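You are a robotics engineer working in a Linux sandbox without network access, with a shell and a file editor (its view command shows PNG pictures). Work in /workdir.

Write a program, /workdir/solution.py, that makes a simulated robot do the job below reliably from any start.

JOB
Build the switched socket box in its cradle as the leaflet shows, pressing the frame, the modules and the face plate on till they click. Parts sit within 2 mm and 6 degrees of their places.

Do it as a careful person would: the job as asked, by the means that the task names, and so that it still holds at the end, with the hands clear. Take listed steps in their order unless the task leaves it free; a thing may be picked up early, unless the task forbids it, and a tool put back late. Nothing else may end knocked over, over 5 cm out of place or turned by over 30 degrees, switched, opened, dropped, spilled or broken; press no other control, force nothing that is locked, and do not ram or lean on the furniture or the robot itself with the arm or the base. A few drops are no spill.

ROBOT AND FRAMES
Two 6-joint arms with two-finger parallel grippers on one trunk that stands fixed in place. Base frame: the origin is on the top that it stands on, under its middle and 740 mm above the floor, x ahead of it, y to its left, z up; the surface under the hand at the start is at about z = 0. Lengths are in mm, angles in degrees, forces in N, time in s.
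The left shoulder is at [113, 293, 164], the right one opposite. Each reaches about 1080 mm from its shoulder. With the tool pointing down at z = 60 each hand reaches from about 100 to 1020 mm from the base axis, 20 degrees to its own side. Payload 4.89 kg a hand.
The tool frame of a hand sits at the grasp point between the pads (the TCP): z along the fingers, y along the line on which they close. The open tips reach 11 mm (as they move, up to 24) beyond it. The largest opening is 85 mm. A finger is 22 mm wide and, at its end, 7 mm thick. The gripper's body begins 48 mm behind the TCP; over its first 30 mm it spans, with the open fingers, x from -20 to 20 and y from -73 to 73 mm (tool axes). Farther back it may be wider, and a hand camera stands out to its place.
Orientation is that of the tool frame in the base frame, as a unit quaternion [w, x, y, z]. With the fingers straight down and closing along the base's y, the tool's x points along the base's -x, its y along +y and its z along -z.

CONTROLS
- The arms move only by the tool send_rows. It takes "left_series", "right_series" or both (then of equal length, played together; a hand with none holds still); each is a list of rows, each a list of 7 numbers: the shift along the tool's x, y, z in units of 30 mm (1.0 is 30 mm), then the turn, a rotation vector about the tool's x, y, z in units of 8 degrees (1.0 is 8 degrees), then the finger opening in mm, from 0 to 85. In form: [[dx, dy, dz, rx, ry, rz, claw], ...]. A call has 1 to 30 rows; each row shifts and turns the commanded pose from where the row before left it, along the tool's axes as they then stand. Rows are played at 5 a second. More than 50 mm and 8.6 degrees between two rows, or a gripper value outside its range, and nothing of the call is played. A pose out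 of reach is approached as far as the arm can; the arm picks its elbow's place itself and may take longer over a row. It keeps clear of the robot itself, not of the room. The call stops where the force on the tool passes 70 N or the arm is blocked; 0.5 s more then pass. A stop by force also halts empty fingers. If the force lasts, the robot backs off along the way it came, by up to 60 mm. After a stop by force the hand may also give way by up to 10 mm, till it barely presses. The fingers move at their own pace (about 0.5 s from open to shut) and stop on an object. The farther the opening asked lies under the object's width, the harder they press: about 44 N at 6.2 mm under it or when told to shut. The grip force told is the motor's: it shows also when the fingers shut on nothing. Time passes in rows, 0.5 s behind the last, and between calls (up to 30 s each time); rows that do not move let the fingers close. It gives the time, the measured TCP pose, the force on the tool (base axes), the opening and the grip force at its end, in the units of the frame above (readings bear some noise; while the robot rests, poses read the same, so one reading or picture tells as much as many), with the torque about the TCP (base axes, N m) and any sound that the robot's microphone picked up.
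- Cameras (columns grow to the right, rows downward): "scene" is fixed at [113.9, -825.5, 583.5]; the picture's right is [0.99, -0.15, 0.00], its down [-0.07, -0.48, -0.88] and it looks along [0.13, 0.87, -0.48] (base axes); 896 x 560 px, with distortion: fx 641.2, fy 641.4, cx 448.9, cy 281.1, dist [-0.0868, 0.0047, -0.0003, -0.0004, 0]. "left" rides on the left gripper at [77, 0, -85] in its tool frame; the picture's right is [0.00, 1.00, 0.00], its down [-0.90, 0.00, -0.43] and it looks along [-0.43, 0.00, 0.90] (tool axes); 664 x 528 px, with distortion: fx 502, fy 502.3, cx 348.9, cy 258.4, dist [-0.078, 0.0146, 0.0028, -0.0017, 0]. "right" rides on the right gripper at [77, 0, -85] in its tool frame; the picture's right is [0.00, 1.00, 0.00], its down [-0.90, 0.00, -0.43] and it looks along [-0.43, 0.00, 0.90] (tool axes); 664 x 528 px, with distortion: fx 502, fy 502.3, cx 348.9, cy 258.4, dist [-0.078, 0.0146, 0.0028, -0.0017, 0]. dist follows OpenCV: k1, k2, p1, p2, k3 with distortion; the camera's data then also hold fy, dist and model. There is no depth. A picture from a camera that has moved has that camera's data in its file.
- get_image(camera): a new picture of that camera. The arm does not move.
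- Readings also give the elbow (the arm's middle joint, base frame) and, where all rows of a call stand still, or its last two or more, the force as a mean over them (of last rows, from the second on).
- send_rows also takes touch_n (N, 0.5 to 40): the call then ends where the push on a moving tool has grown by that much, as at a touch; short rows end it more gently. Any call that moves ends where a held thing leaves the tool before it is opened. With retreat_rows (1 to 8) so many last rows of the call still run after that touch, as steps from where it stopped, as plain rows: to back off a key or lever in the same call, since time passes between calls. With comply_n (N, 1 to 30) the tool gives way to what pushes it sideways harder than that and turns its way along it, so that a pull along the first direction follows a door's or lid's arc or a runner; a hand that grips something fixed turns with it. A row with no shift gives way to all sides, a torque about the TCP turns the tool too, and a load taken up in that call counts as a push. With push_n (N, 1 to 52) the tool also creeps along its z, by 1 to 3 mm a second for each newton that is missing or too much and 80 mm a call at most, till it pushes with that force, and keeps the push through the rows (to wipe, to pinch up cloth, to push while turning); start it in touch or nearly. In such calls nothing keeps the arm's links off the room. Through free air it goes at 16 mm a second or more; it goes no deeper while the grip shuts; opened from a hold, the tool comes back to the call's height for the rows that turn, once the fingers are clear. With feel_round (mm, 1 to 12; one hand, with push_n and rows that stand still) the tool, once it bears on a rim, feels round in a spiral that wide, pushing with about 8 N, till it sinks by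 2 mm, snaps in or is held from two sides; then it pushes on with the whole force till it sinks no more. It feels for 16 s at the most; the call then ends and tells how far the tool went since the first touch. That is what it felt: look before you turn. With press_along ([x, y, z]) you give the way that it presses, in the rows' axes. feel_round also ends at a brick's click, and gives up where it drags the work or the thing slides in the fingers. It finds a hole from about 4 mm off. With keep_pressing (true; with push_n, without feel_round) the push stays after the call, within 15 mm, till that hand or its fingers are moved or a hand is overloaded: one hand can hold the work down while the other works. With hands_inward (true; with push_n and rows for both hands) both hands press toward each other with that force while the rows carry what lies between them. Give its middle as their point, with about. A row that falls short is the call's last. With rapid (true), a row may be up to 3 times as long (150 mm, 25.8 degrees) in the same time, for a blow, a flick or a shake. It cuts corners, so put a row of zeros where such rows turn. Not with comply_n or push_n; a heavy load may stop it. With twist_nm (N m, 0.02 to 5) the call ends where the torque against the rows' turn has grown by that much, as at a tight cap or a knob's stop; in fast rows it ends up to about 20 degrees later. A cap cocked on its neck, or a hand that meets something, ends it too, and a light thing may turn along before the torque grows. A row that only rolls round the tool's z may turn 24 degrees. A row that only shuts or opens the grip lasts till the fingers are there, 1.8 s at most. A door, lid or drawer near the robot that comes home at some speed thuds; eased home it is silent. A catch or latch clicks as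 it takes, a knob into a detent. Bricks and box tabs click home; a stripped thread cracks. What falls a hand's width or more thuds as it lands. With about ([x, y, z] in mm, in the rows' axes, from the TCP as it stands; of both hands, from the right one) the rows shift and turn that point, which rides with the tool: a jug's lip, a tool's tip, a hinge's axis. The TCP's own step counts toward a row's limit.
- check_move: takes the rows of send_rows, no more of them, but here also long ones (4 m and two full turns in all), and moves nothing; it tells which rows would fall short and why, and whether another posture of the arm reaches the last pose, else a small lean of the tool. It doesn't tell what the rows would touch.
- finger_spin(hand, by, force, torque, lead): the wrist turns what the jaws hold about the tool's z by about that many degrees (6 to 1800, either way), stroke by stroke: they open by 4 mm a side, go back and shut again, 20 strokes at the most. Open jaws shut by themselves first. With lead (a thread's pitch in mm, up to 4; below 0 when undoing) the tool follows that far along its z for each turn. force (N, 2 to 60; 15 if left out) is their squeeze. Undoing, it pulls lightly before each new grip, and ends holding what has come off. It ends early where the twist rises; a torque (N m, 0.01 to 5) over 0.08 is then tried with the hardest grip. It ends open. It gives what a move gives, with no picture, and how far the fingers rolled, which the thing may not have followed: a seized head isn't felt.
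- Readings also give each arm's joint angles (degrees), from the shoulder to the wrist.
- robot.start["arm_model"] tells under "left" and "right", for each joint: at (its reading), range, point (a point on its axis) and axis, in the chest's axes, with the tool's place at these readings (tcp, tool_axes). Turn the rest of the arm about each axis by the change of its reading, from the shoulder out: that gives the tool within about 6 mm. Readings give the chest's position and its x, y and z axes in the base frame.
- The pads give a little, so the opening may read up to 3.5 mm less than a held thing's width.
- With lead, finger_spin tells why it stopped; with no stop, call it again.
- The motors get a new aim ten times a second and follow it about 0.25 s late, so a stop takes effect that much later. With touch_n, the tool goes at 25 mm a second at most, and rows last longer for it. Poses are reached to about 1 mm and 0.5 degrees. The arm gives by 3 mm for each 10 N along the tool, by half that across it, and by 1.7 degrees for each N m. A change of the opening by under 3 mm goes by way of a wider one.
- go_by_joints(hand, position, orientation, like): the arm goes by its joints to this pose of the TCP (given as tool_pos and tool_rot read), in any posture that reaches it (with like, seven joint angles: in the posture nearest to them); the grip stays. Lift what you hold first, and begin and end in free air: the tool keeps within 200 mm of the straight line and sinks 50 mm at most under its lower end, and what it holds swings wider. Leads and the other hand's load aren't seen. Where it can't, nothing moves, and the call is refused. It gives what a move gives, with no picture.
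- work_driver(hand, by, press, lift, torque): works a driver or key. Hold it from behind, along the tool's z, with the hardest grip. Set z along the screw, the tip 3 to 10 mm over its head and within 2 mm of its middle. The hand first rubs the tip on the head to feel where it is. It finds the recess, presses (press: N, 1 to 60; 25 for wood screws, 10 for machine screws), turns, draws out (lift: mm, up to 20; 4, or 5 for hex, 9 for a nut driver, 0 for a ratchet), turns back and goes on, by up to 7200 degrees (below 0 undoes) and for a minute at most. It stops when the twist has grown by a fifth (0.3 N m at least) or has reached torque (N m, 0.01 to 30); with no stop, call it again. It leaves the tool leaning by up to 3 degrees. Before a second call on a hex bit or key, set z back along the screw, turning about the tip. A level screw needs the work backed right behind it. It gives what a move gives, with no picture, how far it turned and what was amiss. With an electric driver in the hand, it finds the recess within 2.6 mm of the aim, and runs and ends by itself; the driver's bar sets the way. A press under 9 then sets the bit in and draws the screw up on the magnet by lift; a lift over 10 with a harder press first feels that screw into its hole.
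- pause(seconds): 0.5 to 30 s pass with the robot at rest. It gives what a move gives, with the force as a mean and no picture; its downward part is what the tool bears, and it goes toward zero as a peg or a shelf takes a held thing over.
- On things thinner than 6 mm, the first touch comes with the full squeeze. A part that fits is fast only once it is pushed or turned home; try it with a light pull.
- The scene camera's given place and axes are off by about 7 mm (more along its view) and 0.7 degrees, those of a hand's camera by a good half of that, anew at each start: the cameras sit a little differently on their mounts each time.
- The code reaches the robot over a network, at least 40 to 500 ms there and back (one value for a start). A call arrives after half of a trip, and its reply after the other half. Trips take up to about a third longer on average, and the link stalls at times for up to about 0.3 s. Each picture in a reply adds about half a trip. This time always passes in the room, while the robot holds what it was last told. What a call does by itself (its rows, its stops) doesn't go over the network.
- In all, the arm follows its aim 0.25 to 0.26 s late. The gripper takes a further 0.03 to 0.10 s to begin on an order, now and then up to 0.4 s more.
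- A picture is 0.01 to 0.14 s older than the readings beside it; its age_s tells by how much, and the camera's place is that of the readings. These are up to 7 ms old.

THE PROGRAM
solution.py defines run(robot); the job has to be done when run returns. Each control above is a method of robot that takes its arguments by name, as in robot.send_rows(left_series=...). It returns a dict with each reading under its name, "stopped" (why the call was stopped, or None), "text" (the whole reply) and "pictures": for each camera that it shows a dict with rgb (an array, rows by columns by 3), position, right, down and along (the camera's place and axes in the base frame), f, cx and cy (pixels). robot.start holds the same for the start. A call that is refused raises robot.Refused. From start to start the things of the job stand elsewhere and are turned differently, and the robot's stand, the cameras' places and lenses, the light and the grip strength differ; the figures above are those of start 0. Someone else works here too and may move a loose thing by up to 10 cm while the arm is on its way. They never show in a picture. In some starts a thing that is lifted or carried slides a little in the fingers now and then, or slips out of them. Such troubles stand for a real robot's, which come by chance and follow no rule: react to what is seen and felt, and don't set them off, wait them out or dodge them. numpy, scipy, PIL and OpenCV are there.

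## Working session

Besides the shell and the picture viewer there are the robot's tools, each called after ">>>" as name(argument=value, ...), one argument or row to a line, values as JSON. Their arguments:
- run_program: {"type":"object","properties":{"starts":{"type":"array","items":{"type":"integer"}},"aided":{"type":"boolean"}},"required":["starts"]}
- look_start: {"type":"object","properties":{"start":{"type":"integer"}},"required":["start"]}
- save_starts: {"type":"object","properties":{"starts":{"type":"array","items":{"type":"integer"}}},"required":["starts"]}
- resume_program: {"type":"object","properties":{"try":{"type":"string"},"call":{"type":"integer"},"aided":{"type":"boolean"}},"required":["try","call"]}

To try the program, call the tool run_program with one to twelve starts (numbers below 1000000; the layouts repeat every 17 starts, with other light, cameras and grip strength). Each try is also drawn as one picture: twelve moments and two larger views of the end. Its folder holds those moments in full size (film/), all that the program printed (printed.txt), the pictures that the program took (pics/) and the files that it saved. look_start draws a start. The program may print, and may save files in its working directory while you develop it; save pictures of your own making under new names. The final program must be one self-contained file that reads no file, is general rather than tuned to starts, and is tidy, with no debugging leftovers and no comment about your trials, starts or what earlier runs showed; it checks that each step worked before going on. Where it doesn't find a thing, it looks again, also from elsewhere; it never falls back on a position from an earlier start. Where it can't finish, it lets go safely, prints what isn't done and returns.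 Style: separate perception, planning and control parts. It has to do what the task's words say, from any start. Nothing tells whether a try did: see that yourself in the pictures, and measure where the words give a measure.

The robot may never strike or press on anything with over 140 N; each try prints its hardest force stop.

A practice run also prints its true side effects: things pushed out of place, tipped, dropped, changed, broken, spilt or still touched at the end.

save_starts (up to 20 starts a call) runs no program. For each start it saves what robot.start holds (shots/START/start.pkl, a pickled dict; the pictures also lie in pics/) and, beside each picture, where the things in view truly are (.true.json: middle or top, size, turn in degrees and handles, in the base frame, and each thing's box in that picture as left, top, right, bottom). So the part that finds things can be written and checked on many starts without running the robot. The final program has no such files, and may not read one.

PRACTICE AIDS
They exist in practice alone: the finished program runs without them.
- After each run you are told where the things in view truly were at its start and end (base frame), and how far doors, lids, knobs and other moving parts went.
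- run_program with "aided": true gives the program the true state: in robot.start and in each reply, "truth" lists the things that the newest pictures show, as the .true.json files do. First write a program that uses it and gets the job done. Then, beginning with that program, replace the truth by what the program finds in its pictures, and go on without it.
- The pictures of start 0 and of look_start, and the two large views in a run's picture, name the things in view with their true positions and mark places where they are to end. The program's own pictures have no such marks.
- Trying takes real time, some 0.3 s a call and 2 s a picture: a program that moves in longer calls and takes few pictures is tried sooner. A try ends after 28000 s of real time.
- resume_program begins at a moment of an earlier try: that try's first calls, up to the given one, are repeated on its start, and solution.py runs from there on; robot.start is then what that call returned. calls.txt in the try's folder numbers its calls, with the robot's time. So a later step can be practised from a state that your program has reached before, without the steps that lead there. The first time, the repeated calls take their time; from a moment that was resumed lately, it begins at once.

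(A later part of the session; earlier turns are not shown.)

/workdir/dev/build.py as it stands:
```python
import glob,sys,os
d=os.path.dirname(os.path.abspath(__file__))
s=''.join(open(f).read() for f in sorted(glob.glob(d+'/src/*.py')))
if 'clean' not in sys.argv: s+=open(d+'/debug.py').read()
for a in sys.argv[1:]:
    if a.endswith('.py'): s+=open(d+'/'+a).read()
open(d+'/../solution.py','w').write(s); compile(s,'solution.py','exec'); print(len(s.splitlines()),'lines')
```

>>> run_program(
  starts=[401,402,403,404,405,406,407,408],
  aided=true,
)

```text
start 401: the program ran to its end; ended at 1605 s after 1077 calls; force stops 0; side effects: none; picture: runs/027_start401/film.png
truly, at the start (base frame, mm): green terminal block middle [354.0, 94.0, 7.0], turned -110.0 degrees; black cord entry middle [21.0, -112.0, 9.0], turned 152.0 degrees; black cord entry middle [122.0, 305.0, 9.0], turned -123.0 degrees; grey mounting frame middle [255.0, 165.0, 23.0], turned -90.0 degrees; outlet module middle [0.0, -220.0, 14.0], turned 94.0 degrees; red switch module middle [131.0, 94.0, 24.0], turned -161.0 degrees; red switch module middle [296.0, 19.0, 24.0], turned 170.0 degrees; outlet module middle [327.0, -162.0, 23.0], turned 89.0 degrees; face plate middle [299.0, -243.0, 17.0], turned 28.0 degrees; socket leaflet middle [511.0, -18.0, 133.0], turned -91.0 degrees; red connector middle [440.0, 430.0, 7.0], turned -179.0 degrees; blue lead plug middle [443.0, -480.0, 8.0], turned 179.0 degrees; red lead plug middle [443.0, 470.0, 8.0], turned -178.0 degrees
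truly, at the end (base frame, mm): black cord entry middle [157.0, 3.0, 30.0], turned 90.0 degrees; black cord entry middle [157.0, -53.0, 30.0], turned 90.0 degrees; grey mounting frame middle [185.0, -25.0, 43.0], turned -89.0 degrees; outlet module middle [186.0, -58.0, 42.0], turned -89.0 degrees; red switch module middle [185.0, -36.0, 43.0], turned 91.0 degrees; red switch module middle [185.0, -14.0, 43.0], turned 91.0 degrees; outlet module middle [185.0, 8.0, 42.0], turned -89.0 degrees; face plate middle [229.0, -25.0, 37.0], turned -87.0 degrees; socket back shell middle [185.0, -26.0, 27.0], turned -90.0 degrees; socket work board middle [230.0, -26.0, 10.0], turned -90.0 degrees; socket leaflet middle [511.0, -18.0, 133.0], turned -91.0 degrees
Setback: the frame has slipped out of the fingers.
Setback: the frame is not in its place.
Setback: the frame has slipped out of the fingers.
Setback: the frame is not in its place.
Setback: the face plate has slipped out of the fingers.
Setback: the face plate is not in its place.
Setback: no face plate is to be found.
Setback: no face plate is to be found.
Setback: no face plate is to be found.
Setback: no face plate is to be found.
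Setback: no face plate is to be found.
Setback: the face plate has slipped out of the fingers.
Setback: the face plate is not in its place.
Not fitted: face plate.

start 402: the program ran to its end; ended at 1349 s after 700 calls; force stops 0; side effects: none; picture: runs/027_start402/film.png
truly, at the start (base frame, mm): green terminal block middle [394.0, 13.0, 13.0], turned -130.0 degrees; black cord entry middle [143.0, 53.0, 9.0], turned -144.0 degrees; black cord entry middle [320.0, 20.0, 18.0], turned 109.0 degrees; grey mounting frame middle [305.0, 215.0, 23.0], turned -90.0 degrees; outlet module middle [140.0, -86.0, 10.0], turned -14.0 degrees; red switch module middle [373.0, 79.0, 24.0], turned -103.0 degrees; red switch module middle [270.0, -275.0, 15.0], turned 91.0 degrees; outlet module middle [300.0, 91.0, 23.0], turned -14.0 degrees; face plate middle [337.0, -131.0, 17.0], turned 78.0 degrees; socket leaflet middle [552.0, -40.0, 133.0], turned -86.0 degrees; blue lead plug middle [493.0, -430.0, 8.0], turned 179.0 degrees; blue connector middle [490.0, -470.0, 7.0], turned 180.0 degrees; green lead plug middle [473.0, -510.0, 8.0], turned 180.0 degrees; green connector middle [470.0, -550.0, 7.0], turned 169.0 degrees; black lead plug middle [533.0, -615.0, 8.0], turned 180.0 degrees; black connector middle [530.0, -655.0, 7.0], turned 169.0 degrees
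truly, at the end (base frame, mm): black cord entry middle [207.0, -2.0, 30.0], turned -90.0 degrees; black cord entry middle [206.0, 54.0, 30.0], turned 90.0 degrees; grey mounting frame middle [236.0, 25.0, 43.0], turned -90.0 degrees; outlet module middle [236.0, -8.0, 42.0], turned -90.0 degrees; red switch module middle [236.0, 36.0, 43.0], turned -90.0 degrees; red switch module middle [236.0, 14.0, 43.0], turned 90.0 degrees; outlet module middle [236.0, 58.0, 42.0], turned 90.0 degrees; face plate middle [236.0, 25.0, 47.0], turned -90.0 degrees; socket back shell middle [236.0, 25.0, 27.0], turned -90.0 degrees; socket work board middle [280.0, 25.0, 10.0], turned -90.0 degrees; folded blue t-shirt middle [57.0, -720.0, 31.0], turned -89.0 degrees; folded blue t-shirt middle [60.0, -716.0, 10.0], turned -91.0 degrees; socket leaflet middle [552.0, -40.0, 133.0], turned -86.0 degrees
Setback: the frame has slipped out of the fingers.
Setback: the frame has slipped out of the fingers.
Setback: the frame is not in its place.
Setback: the frame has slipped out of the fingers.
Setback: the frame is not in its place.
Setback: the switch has slipped out of the fingers.
Setback: the switch is not in its place.
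Setback: the face plate has slipped out of the fingers.
Setback: the face plate is not in its place.
Setback: the face plate has slipped out of the fingers.
Setback: the face plate is not in its place.
Setback: the face plate has slipped out of the fingers.
Setback: the face plate is not in its place.
The socket box is built.

start 403: the program ran to its end; ended at 1090 s after 630 calls; force stops 0; side effects: none; picture: runs/027_start403/film.png
truly, at the start (base frame, mm): green terminal block middle [136.0, -18.0, 8.0], turned 122.0 degrees; black cord entry middle [363.0, 46.0, 18.0], turned 94.0 degrees; black cord entry middle [292.0, 193.0, 18.0], turned -11.0 degrees; grey mounting frame middle [305.0, 115.0, 23.0], turned -90.0 degrees; outlet module middle [225.0, 19.0, 23.0], turned -142.0 degrees; red switch module middle [142.0, -241.0, 10.0], turned 179.0 degrees; red switch module middle [312.0, -97.0, 24.0], turned 119.0 degrees; outlet module middle [419.0, -65.0, 10.0], turned 25.0 degrees; face plate middle [290.0, -322.0, 17.0], turned 93.0 degrees; blue lead plug middle [493.0, -530.0, 8.0], turned 179.0 degrees; blue connector middle [490.0, -570.0, 7.0], turned 180.0 degrees; socket leaflet middle [555.0, -83.0, 133.0], turned -94.0 degrees; green lead plug middle [473.0, -610.0, 8.0], turned 180.0 degrees; green connector middle [470.0, -650.0, 7.0], turned 169.0 degrees; blue lead middle [337.0, -550.0, 3.0]; black lead plug middle [533.0, -715.0, 8.0], turned 180.0 degrees
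truly, at the end (base frame, mm): black cord entry middle [206.0, -102.0, 30.0], turned -90.0 degrees; black cord entry middle [207.0, -47.0, 30.0], turned 90.0 degrees; grey mounting frame middle [236.0, -74.0, 43.0], turned -90.0 degrees; outlet module middle [236.0, -41.0, 42.0], turned -90.0 degrees; red switch module middle [236.0, -85.0, 43.0], turned -90.0 degrees; red switch module middle [236.0, -63.0, 43.0], turned 90.0 degrees; outlet module middle [236.0, -107.0, 42.0], turned -90.0 degrees; face plate middle [293.0, -341.0, 17.0], turned 93.0 degrees; blue lead plug middle [493.0, -530.0, 8.0], turned 179.0 degrees; blue lead middle [337.0, -550.0, 3.0]; blue connector middle [490.0, -570.0, 7.0], turned 180.0 degrees; socket leaflet middle [555.0, -83.0, 133.0], turned -94.0 degrees; green lead plug middle [473.0, -610.0, 8.0], turned 180.0 degrees; green lead middle [317.0, -630.0, 3.0]; socket back shell middle [236.0, -74.0, 27.0], turned -90.0 degrees; socket work board middle [280.0, -75.0, 10.0], turned -90.0 degrees
Setback: the frame has slipped out of the fingers.
Setback: the frame is not in its place.
Setback: there is no place to lay the face plate.
Setback: there is no place to lay the face plate.
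Setback: there is no place to lay the face plate.
Setback: there is no place to lay the face plate.
Setback: there is no place to lay the face plate.
Setback: there is no place to lay the face plate.
Setback: there is no place to lay the face plate.
Setback: there is no place to lay the face plate.
Setback: there is no place to lay the face plate.
Not fitted: face plate.

start 404: the program ran to its end; ended at 1332 s after 690 calls; force stops 0; side effects: none; picture: runs/027_start404/film.png
truly, at the start (base frame, mm): green terminal block middle [369.0, 4.0, 17.0], turned -103.0 degrees; black cord entry middle [306.0, 235.0, 9.0], turned -17.0 degrees; black cord entry middle [184.0, -53.0, 9.0], turned 153.0 degrees; grey mounting frame middle [355.0, 115.0, 23.0], turned -90.0 degrees; outlet module middle [430.0, -296.0, 23.0], turned 123.0 degrees; red switch module middle [174.0, -291.0, 15.0], turned -75.0 degrees; red switch module middle [318.0, -393.0, 15.0], turned 134.0 degrees; outlet module middle [111.0, -107.0, 14.0], turned 53.0 degrees; face plate middle [393.0, -153.0, 17.0], turned 102.0 degrees; socket leaflet middle [607.0, -41.0, 133.0], turned -89.0 degrees; blue lead middle [387.0, -550.0, 3.0]; green lead middle [367.0, -630.0, 3.0]; blue lead plug middle [543.0, -530.0, 8.0], turned 179.0 degrees; green lead plug middle [523.0, -610.0, 8.0], turned 180.0 degrees; blue connector middle [540.0, -570.0, 7.0], turned 180.0 degrees; green connector middle [520.0, -650.0, 7.0], turned 169.0 degrees
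truly, at the end (base frame, mm): black cord entry middle [257.0, -103.0, 30.0], turned -89.0 degrees; black cord entry middle [256.0, -47.0, 30.0], turned -90.0 degrees; grey mounting frame middle [285.0, -75.0, 43.0], turned -90.0 degrees; outlet module middle [285.0, -108.0, 42.0], turned 89.0 degrees; red switch module middle [286.0, -65.0, 43.0], turned 90.0 degrees; red switch module middle [285.0, -86.0, 43.0], turned -91.0 degrees; outlet module middle [286.0, -42.0, 42.0], turned 90.0 degrees; face plate middle [286.0, -75.0, 47.0], turned -91.0 degrees; socket back shell middle [286.0, -75.0, 27.0], turned -90.0 degrees; socket work board middle [330.0, -75.0, 10.0], turned -90.0 degrees; folded blue t-shirt middle [107.0, -820.0, 31.0], turned -89.0 degrees; folded blue t-shirt middle [110.0, -816.0, 10.0], turned -91.0 degrees
Setback: the frame has slipped out of the fingers.
Setback: the frame is not in its place.
Setback: the face plate has slipped out of the fingers.
Setback: the face plate is not in its place.
Setback: the face plate has slipped out of the fingers.
Setback: the face plate is not in its place.
The socket box is built.

start 405: the program ran to its end; ended at 633 s after 368 calls; force stops 0; side effects: none; picture: runs/027_start405/film.png
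truly, at the start (base frame, mm): green terminal block middle [324.0, -218.0, 17.0], turned -11.0 degrees; black cord entry middle [193.0, 250.0, 9.0], turned -139.0 degrees; black cord entry middle [205.0, 336.0, 9.0], turned -7.0 degrees; grey mounting frame middle [355.0, 165.0, 23.0], turned -90.0 degrees; outlet module middle [206.0, -320.0, 14.0], turned 138.0 degrees; red switch module middle [197.0, -190.0, 15.0], turned -134.0 degrees; red switch module middle [374.0, -153.0, 24.0], turned -88.0 degrees; outlet module middle [313.0, -293.0, 23.0], turned 132.0 degrees; face plate middle [386.0, -298.0, 17.0], turned 90.0 degrees; socket leaflet middle [607.0, -66.0, 133.0], turned -94.0 degrees; blue lead middle [387.0, -500.0, 3.0]; socket work board middle [330.0, -25.0, 10.0], turned -90.0 degrees; socket back shell middle [285.0, -25.0, 27.0], turned -90.0 degrees; green lead middle [367.0, -580.0, 3.0]; blue lead plug middle [543.0, -480.0, 8.0], turned 179.0 degrees; green lead plug middle [523.0, -560.0, 8.0], turned 180.0 degrees
truly, at the end (base frame, mm): green terminal block middle [286.0, -24.0, 20.0], turned 90.0 degrees; black cord entry middle [256.0, 4.0, 30.0], turned -90.0 degrees; black cord entry middle [256.0, -52.0, 30.0], turned -90.0 degrees; grey mounting frame middle [246.0, -37.0, 35.0], turned -88.0 degrees; outlet module middle [206.0, -320.0, 14.0], turned 138.0 degrees; red switch module middle [197.0, -190.0, 15.0], turned -134.0 degrees; red switch module middle [374.0, -153.0, 24.0], turned -88.0 degrees; outlet module middle [313.0, -293.0, 23.0], turned 132.0 degrees; face plate middle [386.0, -298.0, 17.0], turned 90.0 degrees; socket back shell middle [285.0, -25.0, 27.0], turned -90.0 degrees; socket work board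 middle [330.0, -25.0, 10.0], turned -90.0 degrees; folded blue t-shirt middle [107.0, -770.0, 31.0], turned -89.0 degrees
Setback: the frame has slipped out of the fingers.
Setback: the frame is not in its place.
Setback: no frame is to be found.
Setback: there is no way to take hold of the frame.
Setback: there is no way to take hold of the frame.
Setback: there is no way to take hold of the frame.
Setback: there is no way to take hold of the frame.
Setback: there is no way to take hold of the frame.
Setback: there is no way to take hold of the frame.
Not fitted: frame, switch, switch, outlet, outlet, face plate.

start 406: the program ran to its end; ended at 1123 s after 636 calls; force stops 0; side effects: none; picture: runs/027_start406/film.png
truly, at the start (base frame, mm): green terminal block middle [247.0, 226.0, 17.0], turned -179.0 degrees; black cord entry middle [376.0, 164.0, 18.0], turned -28.0 degrees; grey mounting frame middle [305.0, 215.0, 23.0], turned -90.0 degrees; outlet module middle [400.0, 41.0, 18.0], turned -104.0 degrees; red switch module middle [311.0, 55.0, 24.0], turned 95.0 degrees; outlet module middle [228.0, -367.0, 14.0], turned 60.0 degrees; face plate middle [374.0, -63.0, 17.0], turned -112.0 degrees; socket leaflet middle [564.0, 143.0, 133.0], turned -89.0 degrees; red connector middle [490.0, 480.0, 7.0], turned -179.0 degrees; red lead plug middle [493.0, 520.0, 8.0], turned -178.0 degrees; red lead middle [337.0, 501.0, 3.0]; yellow connector middle [470.0, 555.0, 7.0], turned 172.0 degrees; yellow lead plug middle [473.0, 595.0, 8.0], turned 180.0 degrees; yellow lead middle [317.0, 575.0, 3.0]; socket work board middle [280.0, 25.0, 10.0], turned -90.0 degrees; socket back shell middle [235.0, 25.0, 27.0], turned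 -90.0 degrees
truly, at the end (base frame, mm): black cord entry middle [207.0, -2.0, 30.0], turned 90.0 degrees; black cord entry middle [207.0, 54.0, 30.0], turned -90.0 degrees; grey mounting frame middle [236.0, 25.0, 43.0], turned -90.0 degrees; outlet module middle [236.0, 58.0, 42.0], turned -89.0 degrees; red switch module middle [236.0, 14.0, 43.0], turned 90.0 degrees; red switch module middle [236.0, 37.0, 43.0], turned 90.0 degrees; outlet module middle [236.0, -8.0, 42.0], turned 90.0 degrees; face plate middle [236.0, 25.0, 47.0], turned -90.0 degrees; socket back shell middle [236.0, 25.0, 27.0], turned -90.0 degrees; socket work board middle [280.0, 25.0, 10.0], turned -90.0 degrees; folded blue t-shirt middle [57.0, -720.0, 31.0], turned -89.0 degrees; folded blue t-shirt middle [60.0, -716.0, 10.0], turned -91.0 degrees; socket leaflet middle [564.0, 143.0, 133.0], turned -89.0 degrees
Setback: the frame has slipped out of the fingers.
Setback: the frame is not in its place.
Setback: the face plate has slipped out of the fingers.
Setback: the face plate is not in its place.
Setback: the face plate has slipped out of the fingers.
Setback: the face plate is not in its place.
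The socket box is built.

start 407: the program ran to its end; ended at 1162 s after 612 calls; force stops 0; side effects: none; picture: runs/027_start407/film.png
truly, at the start (base frame, mm): green terminal block middle [137.0, -214.0, 8.0], turned -160.0 degrees; black cord entry middle [282.0, 154.0, 18.0], turned 158.0 degrees; black cord entry middle [139.0, -130.0, 9.0], turned -4.0 degrees; grey mounting frame middle [305.0, 65.0, 23.0], turned -90.0 degrees; outlet module middle [372.0, -220.0, 23.0], turned -65.0 degrees; red switch module middle [329.0, -46.0, 24.0], turned -26.0 degrees; red switch module middle [339.0, -141.0, 24.0], turned -112.0 degrees; outlet module middle [404.0, -142.0, 14.0], turned -151.0 degrees; face plate middle [346.0, -408.0, 16.0], turned -59.0 degrees; socket leaflet middle [564.0, -126.0, 133.0], turned -91.0 degrees; blue lead plug middle [493.0, -580.0, 8.0], turned 179.0 degrees; blue lead middle [337.0, -600.0, 3.0]; blue connector middle [490.0, -620.0, 7.0], turned 180.0 degrees; green lead plug middle [473.0, -660.0, 8.0], turned 180.0 degrees; socket work board middle [280.0, -125.0, 10.0], turned -90.0 degrees; green connector middle [470.0, -700.0, 7.0], turned 169.0 degrees
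truly, at the end (base frame, mm): black cord entry middle [207.0, -153.0, 30.0], turned 90.0 degrees; black cord entry middle [207.0, -97.0, 30.0], turned 90.0 degrees; grey mounting frame middle [236.0, -125.0, 43.0], turned -90.0 degrees; outlet module middle [236.0, -92.0, 42.0], turned 90.0 degrees; red switch module middle [236.0, -114.0, 43.0], turned 90.0 degrees; red switch module middle [236.0, -136.0, 43.0], turned 90.0 degrees; outlet module middle [236.0, -158.0, 42.0], turned 90.0 degrees; face plate middle [236.0, -125.0, 47.0], turned 90.0 degrees; socket back shell middle [236.0, -125.0, 27.0], turned -90.0 degrees; socket work board middle [280.0, -125.0, 10.0], turned -90.0 degrees; socket leaflet middle [564.0, -126.0, 133.0], turned -91.0 degrees
Setback: the frame has slipped out of the fingers.
Setback: the frame is not in its place.
Setback: the face plate has slipped out of the fingers.
Setback: the face plate is not in its place.
Setback: the face plate has slipped out of the fingers.
Setback: the face plate is not in its place.
The socket box is built.

start 408: the program ran to its end; ended at 1095 s after 633 calls; force stops 0; side effects: none; picture: runs/027_start408/film.png
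truly, at the start (base frame, mm): green terminal block middle [108.0, 264.0, 8.0], turned -95.0 degrees; black cord entry middle [322.0, 173.0, 18.0], turned -129.0 degrees; black cord entry middle [453.0, 136.0, 9.0], turned -30.0 degrees; grey mounting frame middle [355.0, 265.0, 23.0], turned -90.0 degrees; outlet module middle [141.0, 143.0, 14.0], turned -153.0 degrees; red switch module middle [359.0, -88.0, 24.0], turned -9.0 degrees; red switch module middle [187.0, 182.0, 10.0], turned -56.0 degrees; outlet module middle [424.0, -44.0, 23.0], turned 52.0 degrees; face plate middle [313.0, -287.0, 8.0], turned 7.0 degrees; socket leaflet middle [600.0, 70.0, 133.0], turned -86.0 degrees; socket work board middle [330.0, 75.0, 10.0], turned -90.0 degrees; socket back shell middle [285.0, 75.0, 27.0], turned -90.0 degrees; red connector middle [540.0, 530.0, 7.0], turned -179.0 degrees; red lead plug middle [543.0, 570.0, 8.0], turned -178.0 degrees; yellow connector middle [520.0, 605.0, 7.0], turned 172.0 degrees; red lead middle [387.0, 551.0, 3.0]
truly, at the end (base frame, mm): green terminal block middle [286.0, 75.0, 20.0], turned -90.0 degrees; black cord entry middle [256.0, 46.0, 30.0], turned 91.0 degrees; black cord entry middle [255.0, 102.0, 30.0], turned 91.0 degrees; grey mounting frame middle [324.0, 92.0, 32.0], turned -90.0 degrees; outlet module middle [141.0, 143.0, 14.0], turned -153.0 degrees; red switch module middle [358.0, -87.0, 24.0], turned -10.0 degrees; red switch module middle [187.0, 182.0, 10.0], turned -56.0 degrees; outlet module middle [424.0, -44.0, 23.0], turned 52.0 degrees; face plate middle [313.0, -287.0, 8.0], turned 7.0 degrees; folded blue t-shirt middle [107.0, -670.0, 31.0], turned -89.0 degrees; folded blue t-shirt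 middle [110.0, -666.0, 10.0], turned -91.0 degrees
Setback: the frame has slipped out of the fingers.
Setback: the frame is not in its place.
Setback: no frame is to be found.
Setback: no frame is to be found.
Setback: no frame is to be found.
Setback: no frame is to be found.
Not fitted: frame, switch, switch, outlet, outlet, face plate.
```

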